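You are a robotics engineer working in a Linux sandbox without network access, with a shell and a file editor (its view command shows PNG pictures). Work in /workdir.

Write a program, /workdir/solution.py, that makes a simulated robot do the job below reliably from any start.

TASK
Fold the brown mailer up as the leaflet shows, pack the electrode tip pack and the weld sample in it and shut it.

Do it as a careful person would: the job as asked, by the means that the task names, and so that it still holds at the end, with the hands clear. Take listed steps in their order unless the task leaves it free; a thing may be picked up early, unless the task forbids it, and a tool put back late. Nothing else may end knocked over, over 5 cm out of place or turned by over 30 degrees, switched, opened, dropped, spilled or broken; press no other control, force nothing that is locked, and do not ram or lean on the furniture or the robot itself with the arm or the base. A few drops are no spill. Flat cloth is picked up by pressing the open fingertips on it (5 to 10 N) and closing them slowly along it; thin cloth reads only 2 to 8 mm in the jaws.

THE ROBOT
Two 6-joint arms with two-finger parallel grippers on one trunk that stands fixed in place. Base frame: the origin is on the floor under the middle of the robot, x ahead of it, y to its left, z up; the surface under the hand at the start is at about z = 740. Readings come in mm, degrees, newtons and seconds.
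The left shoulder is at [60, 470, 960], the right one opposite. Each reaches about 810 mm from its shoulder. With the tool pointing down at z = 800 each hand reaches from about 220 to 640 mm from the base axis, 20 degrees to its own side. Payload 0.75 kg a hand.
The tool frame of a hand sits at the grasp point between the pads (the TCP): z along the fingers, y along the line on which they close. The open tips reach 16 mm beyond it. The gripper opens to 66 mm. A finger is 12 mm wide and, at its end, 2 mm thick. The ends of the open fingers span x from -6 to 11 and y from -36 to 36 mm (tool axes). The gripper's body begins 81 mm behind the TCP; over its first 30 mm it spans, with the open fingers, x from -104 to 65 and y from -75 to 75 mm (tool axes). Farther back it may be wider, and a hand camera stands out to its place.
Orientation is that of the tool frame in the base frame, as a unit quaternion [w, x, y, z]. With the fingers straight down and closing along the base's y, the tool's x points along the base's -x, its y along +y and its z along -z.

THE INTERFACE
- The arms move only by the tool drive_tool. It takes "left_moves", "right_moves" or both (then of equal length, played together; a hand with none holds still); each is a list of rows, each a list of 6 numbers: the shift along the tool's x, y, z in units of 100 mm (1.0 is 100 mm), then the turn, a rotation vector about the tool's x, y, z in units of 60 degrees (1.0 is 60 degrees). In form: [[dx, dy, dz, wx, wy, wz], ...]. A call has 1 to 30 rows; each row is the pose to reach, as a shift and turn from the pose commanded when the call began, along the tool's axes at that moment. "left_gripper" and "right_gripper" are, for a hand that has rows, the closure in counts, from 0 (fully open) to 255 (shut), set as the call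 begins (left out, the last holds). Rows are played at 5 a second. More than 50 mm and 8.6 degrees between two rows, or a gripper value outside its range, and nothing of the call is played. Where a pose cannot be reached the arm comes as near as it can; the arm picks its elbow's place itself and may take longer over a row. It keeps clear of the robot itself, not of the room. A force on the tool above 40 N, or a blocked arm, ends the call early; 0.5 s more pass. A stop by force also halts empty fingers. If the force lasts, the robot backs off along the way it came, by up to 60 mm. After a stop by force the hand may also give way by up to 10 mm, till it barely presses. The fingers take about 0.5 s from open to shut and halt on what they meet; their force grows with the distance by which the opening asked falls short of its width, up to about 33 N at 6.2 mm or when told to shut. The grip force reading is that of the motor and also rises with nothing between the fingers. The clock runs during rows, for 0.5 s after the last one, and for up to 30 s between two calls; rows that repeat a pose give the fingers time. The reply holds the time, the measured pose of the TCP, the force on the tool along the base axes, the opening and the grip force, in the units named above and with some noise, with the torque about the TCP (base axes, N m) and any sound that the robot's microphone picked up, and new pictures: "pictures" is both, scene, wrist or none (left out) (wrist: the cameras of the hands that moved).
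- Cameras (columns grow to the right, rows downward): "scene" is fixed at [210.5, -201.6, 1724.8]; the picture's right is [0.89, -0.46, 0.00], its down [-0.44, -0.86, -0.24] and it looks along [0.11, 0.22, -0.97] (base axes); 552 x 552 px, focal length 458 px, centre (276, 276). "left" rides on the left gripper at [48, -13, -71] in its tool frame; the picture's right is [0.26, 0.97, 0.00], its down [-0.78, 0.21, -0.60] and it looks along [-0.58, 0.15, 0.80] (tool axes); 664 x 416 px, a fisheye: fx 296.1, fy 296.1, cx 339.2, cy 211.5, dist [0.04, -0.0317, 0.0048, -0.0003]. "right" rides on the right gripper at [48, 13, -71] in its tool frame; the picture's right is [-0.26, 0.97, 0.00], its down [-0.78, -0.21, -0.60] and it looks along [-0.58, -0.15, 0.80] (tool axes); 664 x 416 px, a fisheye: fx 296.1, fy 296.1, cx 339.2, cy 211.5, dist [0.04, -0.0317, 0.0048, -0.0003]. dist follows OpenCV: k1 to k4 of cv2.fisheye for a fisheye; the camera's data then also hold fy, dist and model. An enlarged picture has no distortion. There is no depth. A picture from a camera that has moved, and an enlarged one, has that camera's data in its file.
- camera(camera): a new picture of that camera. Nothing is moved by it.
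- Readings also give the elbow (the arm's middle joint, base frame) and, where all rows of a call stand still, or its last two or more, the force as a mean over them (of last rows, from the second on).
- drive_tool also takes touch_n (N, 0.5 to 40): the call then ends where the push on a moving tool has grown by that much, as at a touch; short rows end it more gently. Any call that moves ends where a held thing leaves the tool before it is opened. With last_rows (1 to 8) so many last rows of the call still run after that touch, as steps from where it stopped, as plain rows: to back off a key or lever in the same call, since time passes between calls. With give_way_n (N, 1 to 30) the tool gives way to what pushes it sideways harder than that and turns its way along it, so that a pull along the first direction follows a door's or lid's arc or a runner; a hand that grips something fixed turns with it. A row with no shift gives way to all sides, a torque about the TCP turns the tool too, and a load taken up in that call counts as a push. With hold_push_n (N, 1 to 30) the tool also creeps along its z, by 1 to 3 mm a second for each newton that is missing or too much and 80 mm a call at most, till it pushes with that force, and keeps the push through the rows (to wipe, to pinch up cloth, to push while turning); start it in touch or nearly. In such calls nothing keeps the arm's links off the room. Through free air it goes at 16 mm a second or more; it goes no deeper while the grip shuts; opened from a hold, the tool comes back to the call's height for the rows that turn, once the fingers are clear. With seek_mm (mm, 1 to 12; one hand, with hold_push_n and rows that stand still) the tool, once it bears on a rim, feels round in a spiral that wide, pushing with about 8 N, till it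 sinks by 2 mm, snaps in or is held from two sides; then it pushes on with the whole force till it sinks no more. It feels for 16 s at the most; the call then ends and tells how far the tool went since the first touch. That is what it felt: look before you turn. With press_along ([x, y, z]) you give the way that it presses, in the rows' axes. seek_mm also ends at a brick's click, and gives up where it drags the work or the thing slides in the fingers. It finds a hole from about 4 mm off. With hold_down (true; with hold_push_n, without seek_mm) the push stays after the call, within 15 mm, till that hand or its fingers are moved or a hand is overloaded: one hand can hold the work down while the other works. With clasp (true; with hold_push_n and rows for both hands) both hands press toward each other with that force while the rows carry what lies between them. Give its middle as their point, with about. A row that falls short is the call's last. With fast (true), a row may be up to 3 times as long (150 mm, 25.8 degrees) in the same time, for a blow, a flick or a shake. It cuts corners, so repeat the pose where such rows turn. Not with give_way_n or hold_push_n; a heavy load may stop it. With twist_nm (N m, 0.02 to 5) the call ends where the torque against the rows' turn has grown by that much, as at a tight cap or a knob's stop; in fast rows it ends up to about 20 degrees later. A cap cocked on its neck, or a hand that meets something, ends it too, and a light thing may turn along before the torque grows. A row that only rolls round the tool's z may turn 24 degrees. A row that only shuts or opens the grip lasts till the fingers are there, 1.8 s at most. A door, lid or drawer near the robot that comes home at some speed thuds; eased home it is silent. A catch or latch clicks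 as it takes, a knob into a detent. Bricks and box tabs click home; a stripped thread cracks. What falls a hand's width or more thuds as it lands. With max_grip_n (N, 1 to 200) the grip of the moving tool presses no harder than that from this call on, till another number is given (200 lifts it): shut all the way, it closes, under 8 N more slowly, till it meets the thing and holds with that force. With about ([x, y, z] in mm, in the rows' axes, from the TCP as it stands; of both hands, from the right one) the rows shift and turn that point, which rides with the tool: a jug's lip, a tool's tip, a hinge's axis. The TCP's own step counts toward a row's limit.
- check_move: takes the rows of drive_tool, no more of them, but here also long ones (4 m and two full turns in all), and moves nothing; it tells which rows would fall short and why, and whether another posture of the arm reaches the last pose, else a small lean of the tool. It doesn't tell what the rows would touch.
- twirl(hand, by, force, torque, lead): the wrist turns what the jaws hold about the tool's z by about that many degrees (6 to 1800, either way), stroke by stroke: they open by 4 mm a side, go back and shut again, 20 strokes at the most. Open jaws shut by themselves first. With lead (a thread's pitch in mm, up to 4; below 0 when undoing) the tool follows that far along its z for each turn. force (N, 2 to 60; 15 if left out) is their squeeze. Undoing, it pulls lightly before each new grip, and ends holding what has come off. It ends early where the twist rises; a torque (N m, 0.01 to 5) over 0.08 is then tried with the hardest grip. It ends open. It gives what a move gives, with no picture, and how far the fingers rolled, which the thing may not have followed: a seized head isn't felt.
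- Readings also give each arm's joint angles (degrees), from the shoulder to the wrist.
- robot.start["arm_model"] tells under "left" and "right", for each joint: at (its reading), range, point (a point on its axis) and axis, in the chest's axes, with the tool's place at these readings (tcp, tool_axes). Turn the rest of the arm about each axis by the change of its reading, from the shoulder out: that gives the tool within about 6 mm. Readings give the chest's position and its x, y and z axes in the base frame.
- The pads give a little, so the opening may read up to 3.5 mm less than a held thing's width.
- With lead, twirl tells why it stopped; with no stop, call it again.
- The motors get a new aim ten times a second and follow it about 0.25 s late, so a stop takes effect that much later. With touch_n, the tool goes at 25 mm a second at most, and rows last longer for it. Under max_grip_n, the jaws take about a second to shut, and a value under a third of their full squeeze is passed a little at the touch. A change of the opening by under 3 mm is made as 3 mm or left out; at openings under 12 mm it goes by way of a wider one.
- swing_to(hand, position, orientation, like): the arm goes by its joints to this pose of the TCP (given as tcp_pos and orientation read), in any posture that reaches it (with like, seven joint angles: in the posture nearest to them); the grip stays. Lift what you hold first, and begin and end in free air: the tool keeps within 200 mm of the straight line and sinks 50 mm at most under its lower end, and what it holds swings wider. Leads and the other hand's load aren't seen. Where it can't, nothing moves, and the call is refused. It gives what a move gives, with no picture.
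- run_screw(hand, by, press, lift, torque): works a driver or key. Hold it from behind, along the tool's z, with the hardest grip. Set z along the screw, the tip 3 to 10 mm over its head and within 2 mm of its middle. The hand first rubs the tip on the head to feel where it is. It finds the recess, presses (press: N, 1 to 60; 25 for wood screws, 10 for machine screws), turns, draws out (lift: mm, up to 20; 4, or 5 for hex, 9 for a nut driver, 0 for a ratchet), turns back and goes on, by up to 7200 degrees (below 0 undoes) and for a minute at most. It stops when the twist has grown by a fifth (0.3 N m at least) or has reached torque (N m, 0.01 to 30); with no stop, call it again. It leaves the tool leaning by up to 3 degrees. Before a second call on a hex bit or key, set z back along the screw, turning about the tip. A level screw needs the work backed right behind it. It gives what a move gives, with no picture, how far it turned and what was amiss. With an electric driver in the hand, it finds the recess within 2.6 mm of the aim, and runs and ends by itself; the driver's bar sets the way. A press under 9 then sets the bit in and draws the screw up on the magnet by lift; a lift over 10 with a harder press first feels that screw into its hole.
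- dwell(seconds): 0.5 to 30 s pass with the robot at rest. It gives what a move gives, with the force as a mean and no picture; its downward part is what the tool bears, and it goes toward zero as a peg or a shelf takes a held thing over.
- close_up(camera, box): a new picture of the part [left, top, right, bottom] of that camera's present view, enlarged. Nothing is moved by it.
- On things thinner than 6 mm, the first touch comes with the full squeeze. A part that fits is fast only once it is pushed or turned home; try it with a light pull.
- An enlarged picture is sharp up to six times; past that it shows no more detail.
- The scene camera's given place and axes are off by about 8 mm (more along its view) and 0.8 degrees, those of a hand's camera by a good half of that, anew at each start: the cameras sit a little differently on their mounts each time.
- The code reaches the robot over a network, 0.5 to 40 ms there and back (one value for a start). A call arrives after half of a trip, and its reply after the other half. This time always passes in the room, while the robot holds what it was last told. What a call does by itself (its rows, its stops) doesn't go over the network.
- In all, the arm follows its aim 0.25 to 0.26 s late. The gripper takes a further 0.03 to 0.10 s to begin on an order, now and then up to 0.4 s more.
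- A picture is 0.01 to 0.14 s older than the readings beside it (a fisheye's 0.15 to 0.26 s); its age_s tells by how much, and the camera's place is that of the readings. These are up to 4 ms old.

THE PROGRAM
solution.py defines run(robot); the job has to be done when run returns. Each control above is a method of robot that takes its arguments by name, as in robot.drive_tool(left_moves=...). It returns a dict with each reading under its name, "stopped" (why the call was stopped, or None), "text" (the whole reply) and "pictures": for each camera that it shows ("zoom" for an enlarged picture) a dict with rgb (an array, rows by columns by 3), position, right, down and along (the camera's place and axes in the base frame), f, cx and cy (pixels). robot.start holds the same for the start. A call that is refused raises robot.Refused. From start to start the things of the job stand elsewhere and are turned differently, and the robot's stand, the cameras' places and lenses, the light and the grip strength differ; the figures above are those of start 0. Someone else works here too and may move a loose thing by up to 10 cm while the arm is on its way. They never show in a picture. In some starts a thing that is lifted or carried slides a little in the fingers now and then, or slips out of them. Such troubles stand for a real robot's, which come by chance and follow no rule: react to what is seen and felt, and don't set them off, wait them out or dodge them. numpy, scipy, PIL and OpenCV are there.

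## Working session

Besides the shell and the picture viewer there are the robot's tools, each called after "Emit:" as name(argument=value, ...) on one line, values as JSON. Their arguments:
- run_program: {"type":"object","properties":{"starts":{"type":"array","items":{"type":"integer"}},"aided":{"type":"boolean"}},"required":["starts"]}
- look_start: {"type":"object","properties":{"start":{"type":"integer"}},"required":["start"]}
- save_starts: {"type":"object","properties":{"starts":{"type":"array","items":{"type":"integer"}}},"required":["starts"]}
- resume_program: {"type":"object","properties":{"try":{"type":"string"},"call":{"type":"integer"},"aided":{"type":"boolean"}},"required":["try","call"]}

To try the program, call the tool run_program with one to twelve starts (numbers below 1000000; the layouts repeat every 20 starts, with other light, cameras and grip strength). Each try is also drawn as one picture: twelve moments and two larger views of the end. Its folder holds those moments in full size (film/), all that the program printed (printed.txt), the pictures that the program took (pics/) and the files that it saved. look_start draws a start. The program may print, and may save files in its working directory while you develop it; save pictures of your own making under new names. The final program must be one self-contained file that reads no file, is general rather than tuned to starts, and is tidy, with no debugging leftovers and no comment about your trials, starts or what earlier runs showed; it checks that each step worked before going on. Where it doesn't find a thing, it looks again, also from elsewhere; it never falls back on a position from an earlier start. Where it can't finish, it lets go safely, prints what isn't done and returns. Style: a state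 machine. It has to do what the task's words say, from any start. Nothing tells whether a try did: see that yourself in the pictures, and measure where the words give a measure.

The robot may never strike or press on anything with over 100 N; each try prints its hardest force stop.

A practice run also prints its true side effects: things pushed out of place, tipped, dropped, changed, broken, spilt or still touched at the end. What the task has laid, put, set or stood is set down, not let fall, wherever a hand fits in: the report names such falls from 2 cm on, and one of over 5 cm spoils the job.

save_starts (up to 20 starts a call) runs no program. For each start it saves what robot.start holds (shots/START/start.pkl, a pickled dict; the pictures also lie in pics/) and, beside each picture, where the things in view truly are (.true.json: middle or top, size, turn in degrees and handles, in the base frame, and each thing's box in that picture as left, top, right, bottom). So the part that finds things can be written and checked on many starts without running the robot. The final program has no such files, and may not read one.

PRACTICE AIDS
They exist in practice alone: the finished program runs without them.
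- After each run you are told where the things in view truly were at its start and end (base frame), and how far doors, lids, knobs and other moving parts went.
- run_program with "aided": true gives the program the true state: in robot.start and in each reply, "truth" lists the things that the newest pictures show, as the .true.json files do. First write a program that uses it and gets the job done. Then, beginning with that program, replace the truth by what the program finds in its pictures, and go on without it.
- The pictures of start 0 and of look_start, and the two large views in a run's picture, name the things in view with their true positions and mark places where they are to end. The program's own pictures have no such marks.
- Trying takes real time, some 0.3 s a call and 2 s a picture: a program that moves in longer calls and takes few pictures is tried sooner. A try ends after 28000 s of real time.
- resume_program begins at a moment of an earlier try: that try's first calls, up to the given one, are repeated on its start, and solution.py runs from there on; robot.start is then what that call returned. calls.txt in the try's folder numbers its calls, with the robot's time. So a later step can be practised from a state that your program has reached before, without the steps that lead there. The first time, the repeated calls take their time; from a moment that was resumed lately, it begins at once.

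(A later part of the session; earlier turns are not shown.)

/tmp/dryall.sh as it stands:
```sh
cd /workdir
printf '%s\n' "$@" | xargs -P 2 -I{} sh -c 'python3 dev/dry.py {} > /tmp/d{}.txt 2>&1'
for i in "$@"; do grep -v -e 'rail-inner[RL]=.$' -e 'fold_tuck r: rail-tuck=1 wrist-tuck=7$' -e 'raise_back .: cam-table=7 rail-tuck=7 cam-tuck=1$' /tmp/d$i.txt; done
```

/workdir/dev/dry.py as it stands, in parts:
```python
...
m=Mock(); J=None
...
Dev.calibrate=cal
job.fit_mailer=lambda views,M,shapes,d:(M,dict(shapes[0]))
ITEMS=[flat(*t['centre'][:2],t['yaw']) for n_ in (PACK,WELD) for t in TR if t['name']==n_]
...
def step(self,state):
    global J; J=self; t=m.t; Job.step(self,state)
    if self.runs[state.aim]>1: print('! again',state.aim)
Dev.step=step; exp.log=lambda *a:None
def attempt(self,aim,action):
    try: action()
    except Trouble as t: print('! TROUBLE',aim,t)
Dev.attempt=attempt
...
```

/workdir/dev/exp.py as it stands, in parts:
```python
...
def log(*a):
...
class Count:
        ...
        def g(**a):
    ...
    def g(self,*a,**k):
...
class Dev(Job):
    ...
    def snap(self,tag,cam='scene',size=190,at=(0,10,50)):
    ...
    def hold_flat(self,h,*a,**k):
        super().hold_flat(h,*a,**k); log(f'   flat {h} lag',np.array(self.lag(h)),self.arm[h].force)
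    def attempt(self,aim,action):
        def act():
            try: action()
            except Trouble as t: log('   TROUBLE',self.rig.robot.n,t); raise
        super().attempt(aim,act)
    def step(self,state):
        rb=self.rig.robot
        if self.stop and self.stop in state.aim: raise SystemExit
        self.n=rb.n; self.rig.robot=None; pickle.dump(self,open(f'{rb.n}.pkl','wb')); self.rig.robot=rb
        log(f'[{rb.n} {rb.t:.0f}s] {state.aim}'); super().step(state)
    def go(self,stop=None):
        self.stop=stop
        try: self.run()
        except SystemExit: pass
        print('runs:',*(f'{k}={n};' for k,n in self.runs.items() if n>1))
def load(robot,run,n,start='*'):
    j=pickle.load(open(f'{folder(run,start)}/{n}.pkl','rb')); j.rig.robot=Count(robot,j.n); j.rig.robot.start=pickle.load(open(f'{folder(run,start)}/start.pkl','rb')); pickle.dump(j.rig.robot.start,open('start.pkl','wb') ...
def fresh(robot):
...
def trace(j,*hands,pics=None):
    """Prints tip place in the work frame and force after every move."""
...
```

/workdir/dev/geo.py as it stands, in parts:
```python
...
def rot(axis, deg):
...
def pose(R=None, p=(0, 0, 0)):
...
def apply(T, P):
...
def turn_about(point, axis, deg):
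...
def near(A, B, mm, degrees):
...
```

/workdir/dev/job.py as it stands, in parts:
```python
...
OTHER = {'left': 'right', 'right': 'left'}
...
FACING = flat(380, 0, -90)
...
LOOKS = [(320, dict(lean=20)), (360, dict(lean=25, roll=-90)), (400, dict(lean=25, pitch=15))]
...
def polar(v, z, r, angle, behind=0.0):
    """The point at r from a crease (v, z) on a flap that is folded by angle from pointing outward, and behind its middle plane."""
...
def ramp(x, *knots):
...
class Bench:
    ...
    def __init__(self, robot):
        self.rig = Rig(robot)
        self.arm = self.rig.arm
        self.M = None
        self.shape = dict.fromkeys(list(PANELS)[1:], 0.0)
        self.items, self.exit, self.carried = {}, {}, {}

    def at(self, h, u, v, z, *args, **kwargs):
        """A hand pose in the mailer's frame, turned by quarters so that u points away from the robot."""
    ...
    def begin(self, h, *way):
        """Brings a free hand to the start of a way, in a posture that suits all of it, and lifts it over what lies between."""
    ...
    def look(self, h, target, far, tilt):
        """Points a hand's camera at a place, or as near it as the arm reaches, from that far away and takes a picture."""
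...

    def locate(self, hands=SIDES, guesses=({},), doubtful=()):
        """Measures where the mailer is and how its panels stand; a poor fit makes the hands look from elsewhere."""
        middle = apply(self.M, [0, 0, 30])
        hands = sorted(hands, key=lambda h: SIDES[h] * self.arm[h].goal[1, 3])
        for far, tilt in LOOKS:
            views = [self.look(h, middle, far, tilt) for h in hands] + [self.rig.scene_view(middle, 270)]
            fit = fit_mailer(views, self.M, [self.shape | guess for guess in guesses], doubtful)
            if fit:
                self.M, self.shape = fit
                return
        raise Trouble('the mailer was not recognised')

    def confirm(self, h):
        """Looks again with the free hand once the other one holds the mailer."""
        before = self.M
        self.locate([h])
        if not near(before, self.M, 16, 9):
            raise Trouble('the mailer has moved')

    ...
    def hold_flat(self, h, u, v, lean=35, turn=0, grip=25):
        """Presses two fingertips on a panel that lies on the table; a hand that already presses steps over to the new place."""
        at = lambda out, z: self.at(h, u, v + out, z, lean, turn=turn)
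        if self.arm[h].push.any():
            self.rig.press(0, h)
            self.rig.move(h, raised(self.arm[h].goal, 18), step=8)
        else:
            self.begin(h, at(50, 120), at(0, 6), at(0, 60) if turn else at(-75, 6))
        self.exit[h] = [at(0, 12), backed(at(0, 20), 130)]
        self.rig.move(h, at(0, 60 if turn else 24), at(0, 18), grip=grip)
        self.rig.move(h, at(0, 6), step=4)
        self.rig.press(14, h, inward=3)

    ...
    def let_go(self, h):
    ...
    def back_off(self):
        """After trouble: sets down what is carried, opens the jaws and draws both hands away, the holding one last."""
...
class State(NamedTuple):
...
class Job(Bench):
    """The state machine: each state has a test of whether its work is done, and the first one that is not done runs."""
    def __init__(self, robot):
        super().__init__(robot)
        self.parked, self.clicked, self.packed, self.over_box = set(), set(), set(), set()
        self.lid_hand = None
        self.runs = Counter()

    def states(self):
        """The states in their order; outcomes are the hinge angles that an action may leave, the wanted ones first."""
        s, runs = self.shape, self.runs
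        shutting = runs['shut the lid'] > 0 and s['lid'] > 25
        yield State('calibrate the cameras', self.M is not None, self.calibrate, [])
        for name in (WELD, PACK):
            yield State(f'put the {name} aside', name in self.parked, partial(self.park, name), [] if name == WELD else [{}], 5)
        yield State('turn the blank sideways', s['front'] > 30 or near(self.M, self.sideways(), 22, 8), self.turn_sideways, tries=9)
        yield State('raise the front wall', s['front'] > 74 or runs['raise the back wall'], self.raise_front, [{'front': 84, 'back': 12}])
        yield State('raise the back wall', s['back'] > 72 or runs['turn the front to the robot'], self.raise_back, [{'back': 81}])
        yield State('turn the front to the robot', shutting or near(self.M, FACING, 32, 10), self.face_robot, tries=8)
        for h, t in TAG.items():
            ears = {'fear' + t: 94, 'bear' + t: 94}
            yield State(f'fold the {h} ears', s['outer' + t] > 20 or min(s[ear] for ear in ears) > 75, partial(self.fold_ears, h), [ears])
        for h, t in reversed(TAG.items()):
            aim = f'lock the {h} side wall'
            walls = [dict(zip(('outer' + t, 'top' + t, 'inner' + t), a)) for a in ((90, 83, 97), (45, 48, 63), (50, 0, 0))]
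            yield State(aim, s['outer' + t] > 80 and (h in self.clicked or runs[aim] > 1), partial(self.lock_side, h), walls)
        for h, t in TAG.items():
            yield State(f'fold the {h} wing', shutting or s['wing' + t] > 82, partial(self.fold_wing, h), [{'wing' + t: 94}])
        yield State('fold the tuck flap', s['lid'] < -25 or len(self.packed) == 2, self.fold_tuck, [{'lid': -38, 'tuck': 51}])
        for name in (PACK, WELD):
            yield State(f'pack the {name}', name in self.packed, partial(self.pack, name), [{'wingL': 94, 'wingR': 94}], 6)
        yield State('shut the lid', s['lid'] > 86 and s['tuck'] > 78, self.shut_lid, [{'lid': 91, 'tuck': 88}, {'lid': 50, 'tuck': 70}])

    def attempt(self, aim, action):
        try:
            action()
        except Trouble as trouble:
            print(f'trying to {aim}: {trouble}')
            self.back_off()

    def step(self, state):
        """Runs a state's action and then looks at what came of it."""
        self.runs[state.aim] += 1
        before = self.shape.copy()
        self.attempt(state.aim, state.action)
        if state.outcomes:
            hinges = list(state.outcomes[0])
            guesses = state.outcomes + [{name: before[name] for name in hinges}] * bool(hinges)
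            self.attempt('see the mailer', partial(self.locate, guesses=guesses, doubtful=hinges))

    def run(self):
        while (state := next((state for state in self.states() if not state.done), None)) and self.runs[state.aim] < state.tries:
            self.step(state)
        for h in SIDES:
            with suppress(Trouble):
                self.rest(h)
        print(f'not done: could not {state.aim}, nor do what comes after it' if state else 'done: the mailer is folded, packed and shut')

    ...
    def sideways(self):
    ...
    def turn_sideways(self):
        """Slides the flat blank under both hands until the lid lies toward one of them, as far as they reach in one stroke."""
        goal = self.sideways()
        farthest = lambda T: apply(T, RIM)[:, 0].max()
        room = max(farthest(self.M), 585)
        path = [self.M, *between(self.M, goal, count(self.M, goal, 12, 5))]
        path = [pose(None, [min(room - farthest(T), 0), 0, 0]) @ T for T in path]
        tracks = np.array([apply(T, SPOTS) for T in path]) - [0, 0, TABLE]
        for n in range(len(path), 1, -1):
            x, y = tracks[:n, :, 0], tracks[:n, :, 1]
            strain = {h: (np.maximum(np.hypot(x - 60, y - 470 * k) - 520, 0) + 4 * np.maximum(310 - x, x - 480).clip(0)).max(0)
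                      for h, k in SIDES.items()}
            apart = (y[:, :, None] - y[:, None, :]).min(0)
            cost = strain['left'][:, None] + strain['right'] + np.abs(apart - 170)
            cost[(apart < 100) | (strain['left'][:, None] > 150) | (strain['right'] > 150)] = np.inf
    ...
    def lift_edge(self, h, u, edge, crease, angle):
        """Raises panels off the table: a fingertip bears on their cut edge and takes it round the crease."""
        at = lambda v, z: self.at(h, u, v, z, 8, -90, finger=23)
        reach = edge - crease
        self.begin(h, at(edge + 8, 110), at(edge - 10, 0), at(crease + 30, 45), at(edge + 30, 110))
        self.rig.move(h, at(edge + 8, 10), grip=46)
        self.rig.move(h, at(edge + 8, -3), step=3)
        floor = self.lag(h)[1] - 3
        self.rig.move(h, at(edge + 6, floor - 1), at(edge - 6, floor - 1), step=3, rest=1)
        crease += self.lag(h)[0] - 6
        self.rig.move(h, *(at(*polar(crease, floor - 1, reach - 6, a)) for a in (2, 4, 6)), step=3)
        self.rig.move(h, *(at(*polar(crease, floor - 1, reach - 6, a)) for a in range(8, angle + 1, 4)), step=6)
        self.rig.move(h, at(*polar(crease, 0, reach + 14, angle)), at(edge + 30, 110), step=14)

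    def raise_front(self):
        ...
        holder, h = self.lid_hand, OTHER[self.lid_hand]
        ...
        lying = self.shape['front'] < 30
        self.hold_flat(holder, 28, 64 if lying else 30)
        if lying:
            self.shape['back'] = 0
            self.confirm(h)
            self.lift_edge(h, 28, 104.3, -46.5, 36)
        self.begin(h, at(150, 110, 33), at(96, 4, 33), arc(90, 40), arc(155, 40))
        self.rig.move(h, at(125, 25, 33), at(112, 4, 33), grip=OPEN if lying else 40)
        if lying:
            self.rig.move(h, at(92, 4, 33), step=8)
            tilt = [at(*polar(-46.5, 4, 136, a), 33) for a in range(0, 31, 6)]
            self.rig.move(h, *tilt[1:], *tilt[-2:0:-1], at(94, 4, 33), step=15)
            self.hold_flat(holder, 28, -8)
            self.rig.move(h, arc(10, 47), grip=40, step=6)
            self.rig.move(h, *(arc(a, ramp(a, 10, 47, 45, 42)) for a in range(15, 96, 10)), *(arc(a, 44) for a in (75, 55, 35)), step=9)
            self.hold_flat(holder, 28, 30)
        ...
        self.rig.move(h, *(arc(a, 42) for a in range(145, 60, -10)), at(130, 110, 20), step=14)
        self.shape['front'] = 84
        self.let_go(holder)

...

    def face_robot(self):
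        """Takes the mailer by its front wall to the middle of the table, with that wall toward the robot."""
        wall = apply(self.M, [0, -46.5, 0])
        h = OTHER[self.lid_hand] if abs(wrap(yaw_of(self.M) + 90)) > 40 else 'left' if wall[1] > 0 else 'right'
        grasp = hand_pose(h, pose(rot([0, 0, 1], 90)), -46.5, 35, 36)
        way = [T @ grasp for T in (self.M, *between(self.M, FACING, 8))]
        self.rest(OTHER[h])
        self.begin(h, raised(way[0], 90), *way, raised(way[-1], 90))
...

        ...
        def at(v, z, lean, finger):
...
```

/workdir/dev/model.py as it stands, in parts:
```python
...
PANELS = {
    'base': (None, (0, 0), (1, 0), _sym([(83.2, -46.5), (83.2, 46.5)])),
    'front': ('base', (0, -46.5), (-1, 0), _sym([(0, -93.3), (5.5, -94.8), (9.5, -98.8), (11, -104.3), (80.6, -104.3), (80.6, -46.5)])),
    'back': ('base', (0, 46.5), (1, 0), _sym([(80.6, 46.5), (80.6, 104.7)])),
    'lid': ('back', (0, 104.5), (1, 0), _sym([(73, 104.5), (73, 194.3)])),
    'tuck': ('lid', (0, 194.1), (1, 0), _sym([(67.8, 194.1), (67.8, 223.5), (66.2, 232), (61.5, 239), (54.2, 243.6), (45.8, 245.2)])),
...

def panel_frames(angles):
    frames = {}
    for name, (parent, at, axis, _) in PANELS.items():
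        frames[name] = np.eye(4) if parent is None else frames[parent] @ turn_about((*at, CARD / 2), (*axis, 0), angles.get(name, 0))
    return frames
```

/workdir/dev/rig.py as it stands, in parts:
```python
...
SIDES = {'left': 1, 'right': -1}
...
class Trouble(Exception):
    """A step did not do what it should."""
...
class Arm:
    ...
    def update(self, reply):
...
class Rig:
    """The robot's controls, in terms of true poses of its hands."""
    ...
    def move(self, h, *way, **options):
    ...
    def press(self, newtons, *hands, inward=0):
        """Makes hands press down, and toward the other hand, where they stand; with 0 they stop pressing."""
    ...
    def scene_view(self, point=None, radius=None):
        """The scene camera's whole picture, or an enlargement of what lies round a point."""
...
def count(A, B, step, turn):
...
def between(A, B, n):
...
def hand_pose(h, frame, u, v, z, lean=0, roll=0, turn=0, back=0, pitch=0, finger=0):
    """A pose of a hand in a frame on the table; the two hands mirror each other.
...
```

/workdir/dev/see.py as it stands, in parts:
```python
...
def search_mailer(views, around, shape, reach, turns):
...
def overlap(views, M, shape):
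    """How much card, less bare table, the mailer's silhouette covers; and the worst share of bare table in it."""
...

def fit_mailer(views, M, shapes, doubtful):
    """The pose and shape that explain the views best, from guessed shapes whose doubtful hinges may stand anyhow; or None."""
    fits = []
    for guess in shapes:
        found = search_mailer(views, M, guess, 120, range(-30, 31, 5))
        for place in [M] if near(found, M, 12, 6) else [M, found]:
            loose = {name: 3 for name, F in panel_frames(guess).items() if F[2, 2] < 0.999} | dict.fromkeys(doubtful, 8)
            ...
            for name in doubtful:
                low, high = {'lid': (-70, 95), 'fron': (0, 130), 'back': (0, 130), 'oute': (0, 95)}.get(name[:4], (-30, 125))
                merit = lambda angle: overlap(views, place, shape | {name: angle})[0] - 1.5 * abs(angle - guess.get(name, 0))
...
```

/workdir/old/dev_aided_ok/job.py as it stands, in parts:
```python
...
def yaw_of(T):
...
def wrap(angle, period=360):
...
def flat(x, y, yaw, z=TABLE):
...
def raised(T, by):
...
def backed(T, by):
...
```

Emit:
resume_program(try="046_start1", call=189, aided=true)

```text
start 1: the program ran to its end; ended at 301 s after 57 calls; force stops 0; side effects: none; picture: runs/047_start1/film.png
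truly, at the start (base frame, mm): brown mailer middle [335.0, -42.0, 741.0], turned -93.0 degrees; electrode tip pack middle [312.0, -290.0, 748.0], turned -22.0 degrees; brown mailer inside top [339.0, -42.0, 743.0], turned -93.0 degrees; weld sample middle [484.0, 195.0, 748.0], turned 118.0 degrees; brown mailer right back ear middle [404.0, -145.0, 741.0], turned to 0.0 degrees (shut 90.0, open 0.0); brown mailer right inner wall middle [327.0, -218.0, 741.0], turned to -0.0 degrees (shut 90.0, open 0.0); brown mailer right wall top middle [328.0, -187.0, 741.0], turned to -0.0 degrees (shut 90.0, open 0.0); brown mailer right lid wing middle [480.0, -142.0, 741.0], turned to 0.0 degrees (shut 90.0, open 0.0); brown mailer right outer wall middle [330.0, -154.0, 741.0], turned to -0.0 degrees (shut 90.0, open 0.0); brown mailer back wall middle [411.0, -45.0, 741.0], turned to -0.0 degrees (shut 90.0, open 0.0); brown mailer lid middle [484.0, -49.0, 741.0], turned to -0.0 degrees (shut 90.0, open 0.0); brown mailer right front ear middle [257.0, -138.0, 741.0], turned to -0.0 degrees (shut 90.0, open 0.0); brown mailer tuck flap middle [554.0, -52.0, 741.0], turned to -0.0 degrees (shut 90.0, open 0.0); brown mailer left front ear middle [266.0, 61.0, 741.0], turned to -0.0 degrees (shut 90.0, open 0.0); brown mailer left outer wall middle [340.0, 71.0, 741.0], turned to -0.0 degrees (shut 90.0, open 0.0); brown mailer left wall top middle [342.0, 103.0, 741.0], turned to -0.0 degrees (shut 90.0, open 0.0)
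truly, at the end (base frame, mm): brown mailer middle [358.0, -58.0, 745.0], turned -5.0 degrees; electrode tip pack middle [406.0, -382.0, 748.0], turned -90.0 degrees; brown mailer inside top [358.0, -54.0, 746.0], turned -5.0 degrees; weld sample middle [399.0, 390.0, 748.0], turned 89.0 degrees; brown mailer front wall middle [353.0, -105.0, 778.0], turned to 82.3 degrees (shut 90.0, open 0.0); brown mailer lid middle [371.0, 91.0, 742.0], turned to -0.1 degrees (shut 90.0, open 0.0); brown mailer back wall middle [364.0, 18.0, 742.0], turned to 4.6 degrees (shut 90.0, open 0.0); brown mailer right front ear middle [453.0, -115.0, 776.0], turned to -1.0 degrees (shut 90.0, open 0.0); brown mailer right lid wing middle [463.0, 82.0, 742.0], turned to 0.3 degrees (shut 90.0, open 0.0); brown mailer left lid wing middle [278.0, 99.0, 742.0], turned to 0.1 degrees (shut 90.0, open 0.0); brown mailer tuck flap middle [377.0, 161.0, 742.0], turned to 0.2 degrees (shut 90.0, open 0.0); brown mailer right back ear middle [464.0, 7.0, 742.0], turned to 0.4 degrees (shut 90.0, open 0.0); brown mailer left back ear middle [264.0, 25.0, 742.0], turned to 0.2 degrees (shut 90.0, open 0.0); brown mailer left front ear middle [254.0, -97.0, 776.0], turned to -1.0 degrees (shut 90.0, open 0.0); brown mailer right outer wall middle [470.0, -68.0, 745.0], turned to 0.0 degrees (shut 90.0, open 0.0); brown mailer left outer wall middle [245.0, -48.0, 745.0], turned to 0.4 degrees (shut 90.0, open 0.0)
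truly, parts that move: brown mailer right back ear turns from 90 (shut) to 0 (open) degrees: 0 at the start, 0 to 0.4 on the way, 0.4 at the end; brown mailer right inner wall turns from 90 (shut) to 0 (open) degrees: -0 at the start, -0 to -0 on the way, -0 at the end; brown mailer right wall top turns from 90 (shut) to 0 (open) degrees: -0 at the start, -0 to 0.6 on the way, 0.5 at the end; brown mailer right lid wing turns from 90 (shut) to 0 (open) degrees: 0 at the start, 0 to 0.3 on the way, 0.3 at the end; brown mailer right outer wall turns from 90 (shut) to 0 (open) degrees: -0 at the start, -0.1 to 1.5 on the way, 0 at the end; brown mailer back wall turns from 90 (shut) to 0 (open) degrees: -0 at the start, -0 to 5.9 on the way, 4.6 at the end; brown mailer lid turns from 90 (shut) to 0 (open) degrees: -0 at the start, -0.2 to 0.3 on the way, -0.1 at the end; brown mailer right front ear turns from 90 (shut) to 0 (open) degrees: -0 at the start, -8.6 to 0.3 on the way, -1 at the end
runs: put the electrode tip pack aside=2; turn the blank sideways=3;
```

```bash
cd /workdir; cat runs/047_start1/log.txt | cut -c1-170
```

```text
[189 0s] raise the front wall
191 l [29 63 16] e[ 1 -1 -2] F[-8  9  5] o26 r [  38 -126  239] e[4 0 7] F[ 4  2 -3] o66
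192 l [30 62  7] e[ 2 -2  1] F[-7  8  7] o26 r [  38 -126  239] e[4 0 7] F[ 2  3 -1] o66
193 l [29 63  7] e[ 1 -1  1] F[ 6 -7 13] o25 r [  38 -126  239] e[4 0 7] F[ 4  3 -2] o66
   flat left lag [-1.4  0.7] [ 6.5 -6.9 13.2]
   see[196] 2 (358,-62,-6) err [-0.6 -0.8] 0.1
198 l [29 64  7] e[ 1 -1  1] F[ 6 -6 13] o25 r [ 26 -88  12] e[-2  1 -1] F[2 0 4] o46
199 l [29 64  7] e[1 0 1] F[ 6 -6 13] o25 r [ 28 -90   2] e[0 0 1] F[ 0  1 13] o46
[200] 199
201 l [29 64  7] e[1 0 1] F[ 4 -4 15] o25 r [ 30 -81   1] e[ 2 -5  0] F[-12 -19  11] o48
[202] 201
203 l [29 65  7] e[1 0 1] F[ 4 -3 15] o25 r [ 30 -80  11] e[ 2 -6 -5] F[ 0 -7 -8] o47
[204] 203 back=3
205 l [29 65  7] e[1 1 1] F[ 4 -3 16] o25 r [ 30 -47  85] e[2 0 0] F[-2 -2 -6] o46
[206] 205 back=2
207 l [28 65  7] e[1 1 1] F[ 4 -4 15] o25 r [  29 -111  114] e[1 0 0] F[ 9  9 -2] o46
[208] 207 back=2
210 l [28 65  7] e[1 1 1] F[ 3 -4 15] o25 r [ 31 -91  29] e[ 3  1 -1] F[-6 -4  5] o66
[211] 210 back=2
212 l [28 66  7] e[1 1 1] F[ 3 -3 16] o25 r [ 32 -72  28] e[ 4  0 -2] F[-6 -5  5] o66
[213] 212 back=4
214 l [28 66  7] e[1 1 1] F[ 3 -3 16] o25 r [ 29 -75  30] e[ 1 -1  0] F[3 3 3] o66
[215] 214 back=6
216 l [29 64  7] e[2 0 1] F[-10  10   6] o26 r [ 28 -75  29] e[ 0 -2 -1] F[1 2 4] o66
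217 l [26 65 19] e[-1  1 -5] F[10 -9 -8] o26 r [ 28 -75  29] e[ 0 -2 -1] F[2 1 4] o66
218 l [29 -8 16] e[ 1  0 -2] F[-10  12   4] o26 r [ 28 -76  29] e[ 0 -2 -1] F[1 1 3] o66
219 l [ 29 -10   9] e[ 1 -2  3] F[-10  12   8] o26 r [ 28 -77  28] e[ 0 -3 -2] F[1 0 3] o66
220 l [29 -9  7] e[ 1 -1  1] F[ 12 -14  16] o26 r [ 28 -77  27] e[ 0 -4 -3] F[1 0 2] o66
   flat left lag [-1.5  0.6] [ 12.  -13.7  16.2]
221 l [29 -9  7] e[ 1 -1  1] F[ 11 -12  17] o26 r [ 27 -82  20] e[-1 -1 -3] F[4 3 2] o40
[222] 221 back=5 front=12
223 l [29 -9  7] e[ 1 -1  1] F[  9 -10  17] o26 r [ 28 -72  40] e[0 0 0] F[2 2 3] o40
[224] 223 back=5 front=39
225 l [29 -9  7] e[ 1 -1  1] F[-5  6  5] o26 r [ 28 -73  39] e[ 0 -1 -1] F[2 2 4] o40
226 l [27 -5 16] e[-1  3 -8] F[ 10 -14  -7] o26 r [ 28 -73  39] e[ 0 -1 -1] F[2 1 4] o40
227 l [31 30 12] e[ 3  0 -6] F[ 5 -5  2] o26 r [ 28 -73  39] e[ 0 -1 -1] F[1 2 3] o40
228 l [31 29  7] e[ 3 -1  1] F[-7  8  5] o26 r [ 28 -73  39] e[ 0 -1 -1] F[1 2 3] o40
229 l [28 30  7] e[0 0 1] F[ 12 -12   6] o26 r [ 27 -74  39] e[-1 -2 -1] F[1 2 4] o40
   flat left lag [0.1 0.9] [ 12.1 -11.8   5.5]
230 l [27 31  7] e[-1  1  1] F[ 8 -5  7] o25 r [33 -2 44] e[ 5 -2  2] F[ -8 -12  10] o40
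[231] 230 back=5 fearL=-6 fearR=-6 front=138
233 l [26 33  7] e[-2  3  1] F[1 2 7] o25 r [  28 -118  127] e[0 0 1] F[ 8  5 -6] o40
[234] 233 back=5 front=82
235 l [30 28  7] e[ 2 -2  1] F[-11  11   6] o26 r [  27 -119  127] e[-1 -1  2] F[ 8  4 -6] o40
236 l [ 29 106 125] e[ 1  2 -1] F[10 -9 -4] o26 r [  27 -119  127] e[-1 -1  2] F[ 6  3 -5] o40
238 l [ -2 119 218] e[ 2 -1  1] F[ 0  1 -7] o66 r [  27 -119  128] e[-1 -2  2] F[ 6  3 -6] o40
242 l [ -2 118 220] e[ 2 -2  3] F[ 2 -2 -5] o66 r [  31 -127  235] e[0 1 3] F[ 0 -1 -6] o66
[243] 242 back=5 front=82
   see[246] 3 (360,-55,-5) err [1.5 3.3] -0.1 front=81/82 back=-3/5
```

View /workdir/view/a.png

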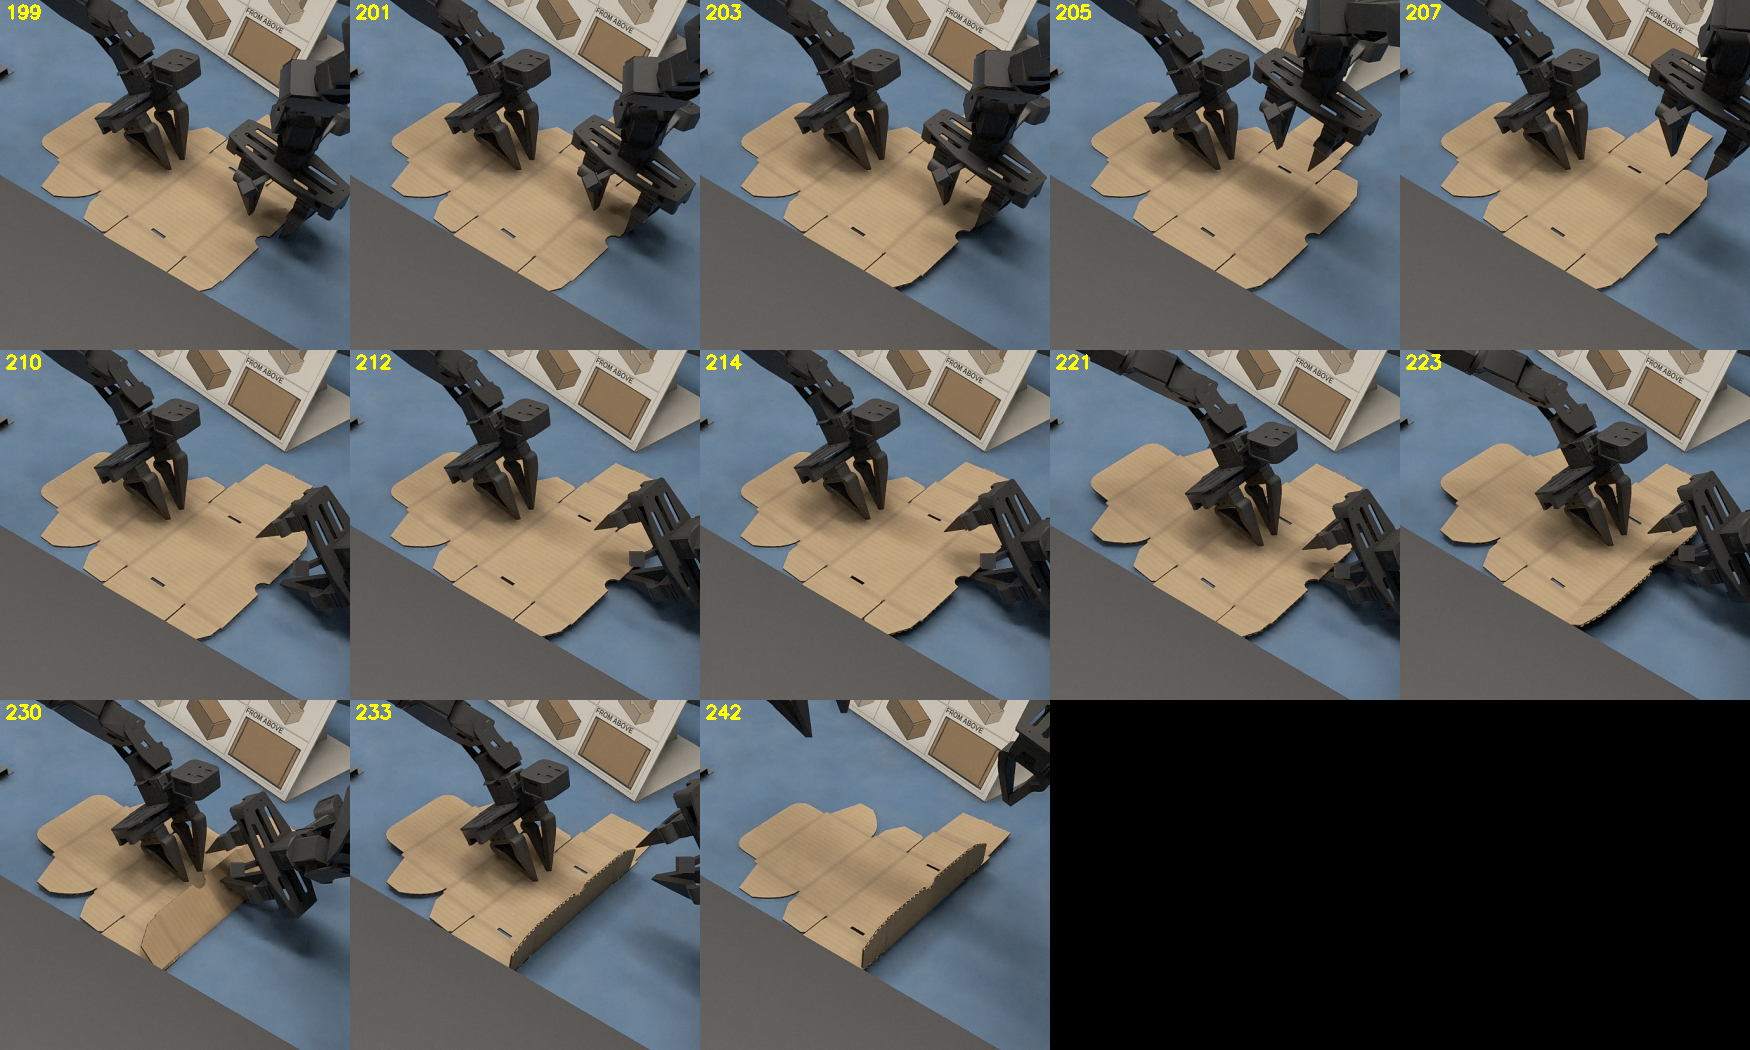

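```bash
cd /workdir; cat >> dev/exp.py <<'E'
def fine(j,h,lo,hi,rows=2,cam=('scene',230,(0,40,20)),every=1):
    """Splits the moves of hand h between calls lo and hi (counted without the extra calls) into short calls with snapshots."""
    op=Rig.play; st={'extra':0,'i':0}
    def play(self,goals,**k):
        n=self.robot.n-st['extra']+1
        if h not in goals or not lo<=n<=hi: return op(self,goals,**k)
        n0=self.robot.n; L=len(goals[h])
        for i in range(0,L,rows):
            r=op(self,{s:g[i:i+rows] for s,g in goals.items()},**k); st['i']+=1
            if st['i']%every==0: j.snap(f'{n}.{i}',*cam)
        st['extra']+=self.robot.n-n0-(L+29)//30
        return r
    Rig.play=play
E
cat > solution.py <<'E'
import sys; sys.path.insert(0,'/workdir/dev')
from exp import *
def run(robot):
    j=load(robot,46,189,1)
    trace(j,'right','left')
    fine(j,'right',202,206,3)
    j.hold_flat('left',28,64); j.confirm('right'); j.lift_edge('right',28,104.3,-46.5,36)
E
```

```text
(no output)
```

Emit:
resume_program(try="046_start1", call=189, aided=true)

```text
start 1: the program ran to its end; ended at 249 s after 26 calls; force stops 0; side effects: lab mailer back is still touched; picture: runs/048_start1/film.png
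truly, at the start (base frame, mm): brown mailer middle [335.0, -42.0, 741.0], turned -93.0 degrees; electrode tip pack middle [312.0, -290.0, 748.0], turned -22.0 degrees; brown mailer inside top [339.0, -42.0, 743.0], turned -93.0 degrees; weld sample middle [484.0, 195.0, 748.0], turned 118.0 degrees; brown mailer right back ear middle [404.0, -145.0, 741.0], turned to 0.0 degrees (shut 90.0, open 0.0); brown mailer right inner wall middle [327.0, -218.0, 741.0], turned to -0.0 degrees (shut 90.0, open 0.0); brown mailer right wall top middle [328.0, -187.0, 741.0], turned to -0.0 degrees (shut 90.0, open 0.0); brown mailer right lid wing middle [480.0, -142.0, 741.0], turned to 0.0 degrees (shut 90.0, open 0.0); brown mailer right outer wall middle [330.0, -154.0, 741.0], turned to -0.0 degrees (shut 90.0, open 0.0); brown mailer back wall middle [411.0, -45.0, 741.0], turned to -0.0 degrees (shut 90.0, open 0.0); brown mailer lid middle [484.0, -49.0, 741.0], turned to -0.0 degrees (shut 90.0, open 0.0); brown mailer right front ear middle [257.0, -138.0, 741.0], turned to -0.0 degrees (shut 90.0, open 0.0); brown mailer tuck flap middle [554.0, -52.0, 741.0], turned to -0.0 degrees (shut 90.0, open 0.0); brown mailer left front ear middle [266.0, 61.0, 741.0], turned to -0.0 degrees (shut 90.0, open 0.0); brown mailer left outer wall middle [340.0, 71.0, 741.0], turned to -0.0 degrees (shut 90.0, open 0.0); brown mailer left wall top middle [342.0, 103.0, 741.0], turned to -0.0 degrees (shut 90.0, open 0.0)
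truly, at the end (base frame, mm): brown mailer middle [358.0, -61.0, 743.0], turned -6.0 degrees; electrode tip pack middle [406.0, -382.0, 748.0], turned -90.0 degrees; brown mailer inside top [358.0, -57.0, 745.0], turned -6.0 degrees; weld sample middle [399.0, 390.0, 748.0], turned 89.0 degrees; brown mailer back wall middle [366.0, 14.0, 741.0], turned to 2.4 degrees (shut 90.0, open 0.0); brown mailer right back ear middle [465.0, 1.0, 742.0], turned to 0.4 degrees (shut 90.0, open 0.0); brown mailer lid middle [374.0, 87.0, 742.0], turned to 0.2 degrees (shut 90.0, open 0.0); brown mailer right lid wing middle [466.0, 77.0, 742.0], turned to 0.3 degrees (shut 90.0, open 0.0); brown mailer right outer wall middle [470.0, -73.0, 744.0], turned to 0.3 degrees (shut 90.0, open 0.0); brown mailer left back ear middle [267.0, 23.0, 742.0], turned to 0.2 degrees (shut 90.0, open 0.0); brown mailer front wall middle [350.0, -136.0, 746.0], turned to -1.6 degrees (shut 90.0, open 0.0); brown mailer right wall top middle [502.0, -77.0, 744.0], turned to 0.5 degrees (shut 90.0, open 0.0); brown mailer left lid wing middle [282.0, 97.0, 742.0], turned to 0.1 degrees (shut 90.0, open 0.0); brown mailer right front ear middle [449.0, -145.0, 746.0], turned to 0.3 degrees (shut 90.0, open 0.0); brown mailer tuck flap middle [382.0, 157.0, 742.0], turned to 0.2 degrees (shut 90.0, open 0.0); brown mailer left outer wall middle [246.0, -49.0, 744.0], turned to 0.9 degrees (shut 90.0, open 0.0)
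truly, parts that move: brown mailer right back ear turns from 90 (shut) to 0 (open) degrees: 0 at the start, 0 to 0.4 on the way, 0.4 at the end; brown mailer right inner wall turns from 90 (shut) to 0 (open) degrees: -0 at the start, -0 to -0 on the way, -0 at the end; brown mailer right wall top turns from 90 (shut) to 0 (open) degrees: -0 at the start, -0 to 0.5 on the way, 0.5 at the end; brown mailer right lid wing turns from 90 (shut) to 0 (open) degrees: 0 at the start, 0 to 0.3 on the way, 0.3 at the end; brown mailer right outer wall turns from 90 (shut) to 0 (open) degrees: -0 at the start, -0 to 2.2 on the way, 0.3 at the end; brown mailer back wall turns from 90 (shut) to 0 (open) degrees: -0 at the start, -0 to 21.2 on the way, 2.4 at the end; brown mailer lid turns from 90 (shut) to 0 (open) degrees: -0 at the start, -0 to 0.2 on the way, 0.2 at the end; brown mailer right front ear turns from 90 (shut) to 0 (open) degrees: -0 at the start, -0 to 0.3 on the way, 0.3 at the end
```

```bash
cd /workdir; cat runs/048_start1/log.txt | cut -c1-170
```

```text
191 r [  38 -126  239] e[4 0 7] F[ 4  2 -3] o66 l [29 63 16] e[ 1 -1 -2] F[-8  9  5] o26
192 r [  38 -126  239] e[4 0 7] F[ 2  3 -1] o66 l [29 62  7] e[ 1 -2  1] F[-7  9  7] o26
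193 r [  38 -126  239] e[4 0 7] F[ 4  3 -2] o66 l [29 62  7] e[ 1 -2  1] F[ 0 -1 16] o26
   flat left lag [-1.9  0.6] [ 0.  -1.4 16.3]
   see[196] 2 (357,-63,-7) err [-1.  -0.9] -0.1
198 r [ 27 -88  12] e[-1  1 -1] F[3 1 4] o46 l [29 64  7] e[ 1 -2  1] F[ 1  0 17] o26
199 r [ 28 -89   2] e[0 0 1] F[ 0 -1 12] o46 l [29 64  7] e[ 1 -2  1] F[ 0 -2 16] o26
200 r [ 30 -81   1] e[ 2 -6  1] F[-12 -18  12] o48 l [29 64  7] e[ 1 -2  1] F[ 0  0 18] o26
201 r [ 30 -81  10] e[ 2 -6 -6] F[-1 -8 -8] o47 l [29 64  7] e[ 1 -2  1] F[-1  1 18] o26
202 r [ 30 -79  24] e[ 2 -7 -6] F[ -1 -10  -7] o47 l [29 64  7] e[ 1 -1  1] F[ 0  2 18] o26
[203] 202.0 back=8 front=3
204 r [ 30 -76  40] e[ 2 -8 -5] F[ -3 -10  -7] o47 l [29 64  7] e[ 2 -1  1] F[-1  1 19] o26
[205] 202.3 back=12 front=6 outerR=2
206 r [ 31 -71  55] e[ 3 -8 -4] F[ -3 -11  -6] o47 l [29 64  7] e[ 1 -1  1] F[-1  2 18] o26
[207] 202.6 back=18 front=8 outerR=2
208 r [ 30 -63  69] e[ 2 -7 -4] F[ -4 -11  -6] o48 l [29 64  7] e[ 1 -1  1] F[ 0  1 19] o26
[209] 202.9 back=21 front=15 outerR=2
210 r [ 28 -47  85] e[ 0  1 -1] F[ 0 -2 -7] o46 l [29 64  7] e[ 1 -1  1] F[ 0  1 18] o26
[211] 202.12 back=2 front=-2
212 r [ 28 -76 102] e[ 0  0 -1] F[ 9 10 -2] o46 l [29 64  7] e[ 1 -1  1] F[ 0  1 18] o26
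[213] 203.0 back=2 front=-2
214 r [  29 -111  114] e[1 0 0] F[10 10 -2] o46 l [29 64  7] e[ 1 -1  1] F[ 0  1 17] o26
[215] 203.3 back=2 front=-2
```

```bash
cd /workdir; python3 - <<'E'
def sub(f,*pairs):
    s=open(f).read()
    for a,b in zip(pairs[::2],pairs[1::2]):
        assert s.count(a)==1,(f,s.count(a),a)
        s=s.replace(a,b)
    open(f,'w').write(s)
open('dev/ed.py','w').write('''def sub(f,*pairs):
    f='/workdir/dev/'+f; s=open(f).read()
    for a,b in zip(pairs[::2],pairs[1::2]):
        assert s.count(a)==1,(f,s.count(a),a)
        s=s.replace(a,b)
    open(f,'w').write(s)
''')
sub('dev/model.py',"'base': (None, (0, 0), (1, 0),","'base': (None, (0, 46.5), (-1, 0),",
"frames[name] = np.eye(4) if parent is None else frames[parent] @ turn_about(","frames[name] = frames.get(parent, np.eye(4)) @ turn_about(")
sub('dev/see.py',"""def fit_mailer(views, M, shapes, doubtful):
    \"\"\"The pose and shape that explain the views best, from guessed shapes whose doubtful hinges may stand anyhow; or None.\"\"\"
    fits = []
    for guess in shapes:
        found = search_mailer(views, M, guess, 120, range(-30, 31, 5))
""","""def fit_mailer(views, M, shapes, doubtful, reach=120):
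    \"\"\"The pose and shape that explain the views best, from guessed shapes whose doubtful hinges may stand anyhow; or None.\"\"\"
    fits = []
    for guess in shapes:
        found = search_mailer(views, M, guess, reach, range(-reach // 4, reach // 4 + 1, 5))
""",
"""{'lid': (-70, 95), 'fron': (0, 130), 'back': (0, 130), 'oute': (0, 95)}.get(name[:4], (-30, 125))""",
"""HINGE_RANGES.get(name.rstrip('LR'), (-30, 125))""")
sub('dev/model.py',"\ndef panel_frames","HINGE_RANGES = {'base': (0, 35), 'front': (0, 130), 'back': (0, 130), 'lid': (-70, 95), 'outer': (0, 95)}\n\ndef panel_frames")
sub('dev/job.py',
"dict.fromkeys(list(PANELS)[1:], 0.0)","dict.fromkeys(PANELS, 0.0)",
"""    def locate(self, hands=SIDES, guesses=({},), doubtful=()):
        \"\"\"Measures where the mailer is and how its panels stand; a poor fit makes the hands look from elsewhere.\"\"\"
        middle = apply(self.M, [0, 0, 30])
        hands = sorted(hands, key=lambda h: SIDES[h] * self.arm[h].goal[1, 3])
        for far, tilt in LOOKS:
            views = [self.look(h, middle, far, tilt) for h in hands] + [self.rig.scene_view(middle, 270)]
            fit = fit_mailer(views, self.M, [self.shape | guess for guess in guesses], doubtful)
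""","""    def locate(self, hands=SIDES, guesses=({},), doubtful=()):
        \"\"\"Measures where the mailer is and how its panels stand; after a poor fit the hands look from elsewhere and farther round.\"\"\"
        middle = apply(self.M, [0, 0, 30])
        hands = sorted(hands, key=lambda h: SIDES[h] * self.arm[h].goal[1, 3])
        for (far, tilt), reach in zip(LOOKS, (120, 200, 320)):
            views = [self.look(h, middle, far, tilt) for h in hands] + [self.rig.scene_view(middle, 150 + reach)]
            fit = fit_mailer(views, self.M, [self.shape | guess for guess in guesses], doubtful, reach)
""",
"""    def confirm(self, h):
        \"\"\"Looks again with the free hand once the other one holds the mailer.\"\"\"
        before = self.M
        self.locate([h])
""","""    def confirm(self, h, *doubtful):
        \"\"\"Looks again with the free hand once the other one holds the mailer.\"\"\"
        before = self.M
        self.locate([h], doubtful=doubtful)
""",
"""            self.rig.press(0, h)
            self.rig.move(h, raised(self.arm[h].goal, 18), step=8)
        else:
            self.begin(h, at(50, 120), at(0, 6), at(0, 60) if turn else at(-75, 6))
        self.exit[h] = [at(0, 12), backed(at(0, 20), 130)]
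        self.rig.move(h, at(0, 60 if turn else 24), at(0, 18), grip=grip)
""","""            self.rig.press(0, h)
            self.rig.move(h, raised(self.arm[h].goal, 20), step=8)
        else:
            self.begin(h, at(50, 120), at(0, 6), at(0, 60) if turn else at(-75, 6))
        self.exit[h] = [at(0, 12), backed(at(0, 20), 130)]
        self.rig.move(h, at(0, 60 if turn else 42), at(0, 18), grip=grip, step=14)
""",
"""        self.lid_hand = None
        self.runs = Counter()
""","""        self.lid_hand = self.expected = None
        self.runs = Counter()
""",
"""        yield State('calibrate the cameras', self.M is not None, self.calibrate, [])
""","""        yield State('calibrate the cameras', self.M is not None, self.calibrate, [])
        yield State('see the mailer', self.expected is None, self.inspect, [], 2)
""",
"""        yield State('turn the blank sideways', s['front'] > 30 or near(self.M, self.sideways(), 22, 8), self.turn_sideways, tries=9)
        yield State('raise the front wall', s['front'] > 74 or runs['raise the back wall'], self.raise_front, [{'front': 84, 'back': 12}])
        yield State('raise the back wall', s['back'] > 72 or runs['turn the front to the robot'], self.raise_back, [{'back': 81}])
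        yield State('turn the front to the robot', shutting or near(self.M, FACING, 32, 10), self.face_robot, tries=8)
""","""        walls_up = s['back'] > 72 or runs['turn the front to the robot']
        yield State('turn the blank sideways', walls_up or near(self.M, self.sideways(), 24, 8), self.turn_sideways, tries=9)
        yield State('raise the front wall', s['front'] > 72 or runs['raise the back wall'], self.raise_front,
                    [{'front': 84, 'base': 18, 'back': 18}, {'front': 84, 'base': 0, 'back': 18}], 6)
        yield State('raise the back wall', walls_up, self.raise_back, [{'back': 81, 'base': 0}, {'back': 50, 'base': 0}])
        yield State('turn the front to the robot', shutting or near(self.M, FACING, 32, 10), partial(self.drag, FACING), tries=8)
""",
"""    def attempt(self, aim, action):
        try:
            action()
        except Trouble as trouble:
            print(f'trying to {aim}: {trouble}')
            self.back_off()

    def step(self, state):
        \"\"\"Runs a state's action and then looks at what came of it.\"\"\"
        self.runs[state.aim] += 1
        before = self.shape.copy()
        self.attempt(state.aim, state.action)
        if state.outcomes:
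            hinges = list(state.outcomes[0])
            guesses = state.outcomes + [{name: before[name] for name in hinges}] * bool(hinges)
            self.attempt('see the mailer', partial(self.locate, guesses=guesses, doubtful=hinges))
""","""    def step(self, state):
        \"\"\"Runs a state's action; what it may have done to the mailer, or left undone, is then to be looked at.\"\"\"
        self.runs[state.aim] += 1
        if state.outcomes:
            unchanged = {name: self.shape[name] for name in state.outcomes[0]}
            self.expected = state.outcomes + [unchanged] * bool(unchanged)
        try:
            state.action()
        except Trouble as trouble:
            print(f'trying to {state.aim}: {trouble}')
            self.back_off()

    def inspect(self):
        self.locate(guesses=self.expected, doubtful=list(self.expected[0]))
        self.expected = None
        del self.runs['see the mailer']
""",
"""        goal = self.sideways()
        farthest""","""        goal = self.sideways()
        if self.shape['front'] > 60:
            return self.drag(goal)
        goal = goal @ flat(0, 0, np.clip(wrap(yaw_of(goal) - yaw_of(self.M)), -6, 6), 0)
        farthest""",
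"""        self.rig.move(h, *(at(*polar(crease, floor - 1, reach - 6, a)) for a in (2, 4, 6)), step=3)
        self.rig.move(h, *(at(*polar(crease, floor - 1, reach - 6, a)) for a in range(8, angle + 1, 4)), step=6)
        self.rig.move(h, at(*polar(crease, 0, reach + 14, angle)), at(edge + 30, 110), step=14)
""","""        arc = lambda a: at(*polar(crease, floor - 1, reach - ramp(a, 8, 6, angle, 4), a))
        self.rig.move(h, *map(arc, (2, 4, 6)), step=3)
        self.rig.move(h, *map(arc, range(8, angle + 1, 3)), step=6, rest=12)
        self.rig.move(h, *map(arc, range(angle, 4, -3)), step=9)
        self.rig.move(h, at(*polar(crease, 0, reach + 12, 5)), at(edge + 30, 110), step=14)
""",
"""        self.hold_flat(holder, 28, 64 if lying else 30)
        if lying:
            self.shape['back'] = 0
            self.confirm(h)
            self.lift_edge(h, 28, 104.3, -46.5, 36)
""","""        self.hold_flat(holder, 28, 64 if lying else 30)
        self.shape['base'] = self.shape['back'] if lying else 0
        self.confirm(h)
        if lying:
            self.lift_edge(h, 28, 104.3, -46.5, 26)
""",
"""            tilt = [at(*polar(-46.5, 4, 136, a), 33) for a in range(0, 31, 6)]
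            self.rig.move(h, *tilt[1:], *tilt[-2:0:-1], at(94, 4, 33), step=15)
            self.hold_flat(holder, 28, -8)
""","""            tilt = [at(*polar(-46.5, 4, 136, a), 33) for a in range(0, 49, 6)]
            self.rig.move(h, *tilt[1:], step=15, rest=8)
            views = [self.rig.scene_view(self.M[:3, 3], 270)]
            lifted = max(range(0, 50, 5), key=lambda a: overlap(views, self.M, self.shape | {'base': a, 'back': a})[0])
            self.rig.move(h, *tilt[-2:0:-1], at(94, 4, 33), step=15)
            if lifted < 25:
                raise Trouble('the finger did not get under the front wall')
            self.hold_flat(holder, 28, -8)
""",
"""        self.shape['front'] = 84
        self.let_go(holder)""","""        self.shape.update(front=84, base=0, back=18)
        self.let_go(holder)""",
"""grip=0)
        self.confirm(h)
""","""grip=0)
        self.shape['base'] = 0
        self.confirm(h, 'back')
        if self.shape['back'] < 8:
            raise Trouble('there is no room under the lid')
""",
"""    def face_robot(self):
        \"\"\"Takes the mailer by its front wall to the middle of the table, with that wall toward the robot.\"\"\"
        wall = apply(self.M, [0, -46.5, 0])
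        h = OTHER[self.lid_hand] if abs(wrap(yaw_of(self.M) + 90)) > 40 else 'left' if wall[1] > 0 else 'right'
        grasp = hand_pose(h, pose(rot([0, 0, 1], 90)), -46.5, 35, 36)
        way = [T @ grasp for T in (self.M, *between(self.M, FACING, 8))]
""","""    def drag(self, goal):
        \"\"\"Takes the mailer by its front wall to another place on the table.\"\"\"
        wall = apply(self.M, [0, -46.5, 0])
        h = OTHER[self.lid_hand] if abs(wrap(yaw_of(self.M) + 90)) > 40 else 'left' if wall[1] > 0 else 'right'
        grasp = hand_pose(h, pose(rot([0, 0, 1], 90)), -46.5, 35, 36)
        way = [T @ grasp for T in (self.M, *between(self.M, goal, 8))]
""")
sub('dev/exp.py',"""    def attempt(self,aim,action):
        def act():
            try: action()
            except Trouble as t: log('   TROUBLE',self.rig.robot.n,t); raise
        super().attempt(aim,act)
""","",
"""        self.n=rb.n; self.rig.robot=None; pickle.dump(self,open(f'{rb.n}.pkl','wb')); self.rig.robot=rb
        log(f'[{rb.n} {rb.t:.0f}s] {state.aim}'); super().step(state)
""","""        self.n=rb.n; self.rig.robot=None; pickle.dump(self,open(f'{rb.n}.pkl','wb')); self.rig.robot=rb
        def act():
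            try: state.action()
            except Trouble as t: log('   TROUBLE',rb.n,t); raise
        if state.aim!='see the mailer': log(f'[{rb.n} {rb.t:.0f}s] {state.aim}')
        super().step(state._replace(action=act))
""",
"j.rig.robot=Count(robot,j.n);","j.__dict__.setdefault('expected',None); j.shape.setdefault('base',0); j.rig.robot=Count(robot,j.n);")
sub('dev/dry.py',"""    global J; J=self; t=m.t; Job.step(self,state)
""","""    global J; J=self; t=m.t
    def act():
        try: state.action()
        except Trouble as t: print('! TROUBLE',state.aim,t)
    Job.step(self,state._replace(action=act))
""","""def attempt(self,aim,action):
    try: action()
    except Trouble as t: print('! TROUBLE',aim,t)
Dev.attempt=attempt
""","job.overlap=lambda v,M,s:(s['base'],0)\n","lambda views,M,shapes,d:(M,dict(shapes[0]))","lambda views,M,shapes,d,r=0:(M,dict(shapes[0]))")
E
cat > solution.py <<'E'
import sys; sys.path.insert(0,'/workdir/dev')
from exp import *
def run(robot):
    fresh(robot).go()
E
cp solution.py /tmp/fresh.py; bash /tmp/dryall.sh 1 8
```

```text
1 635s
   raise_back l: cam-table=7 rail-tuck=0 cam-tuck=1
   drag r: d405-lid=1 d405-tuck=0 d405-wingL=8 wrist-lid=5 wrist-tuck=2 rail-wingL=7
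8 632s
   raise_back r: cam-table=7 rail-tuck=0 cam-tuck=1
   drag l: d405-lid=1 d405-tuck=0 d405-wingR=8 wrist-lid=5 wrist-tuck=2 rail-wingR=7
```

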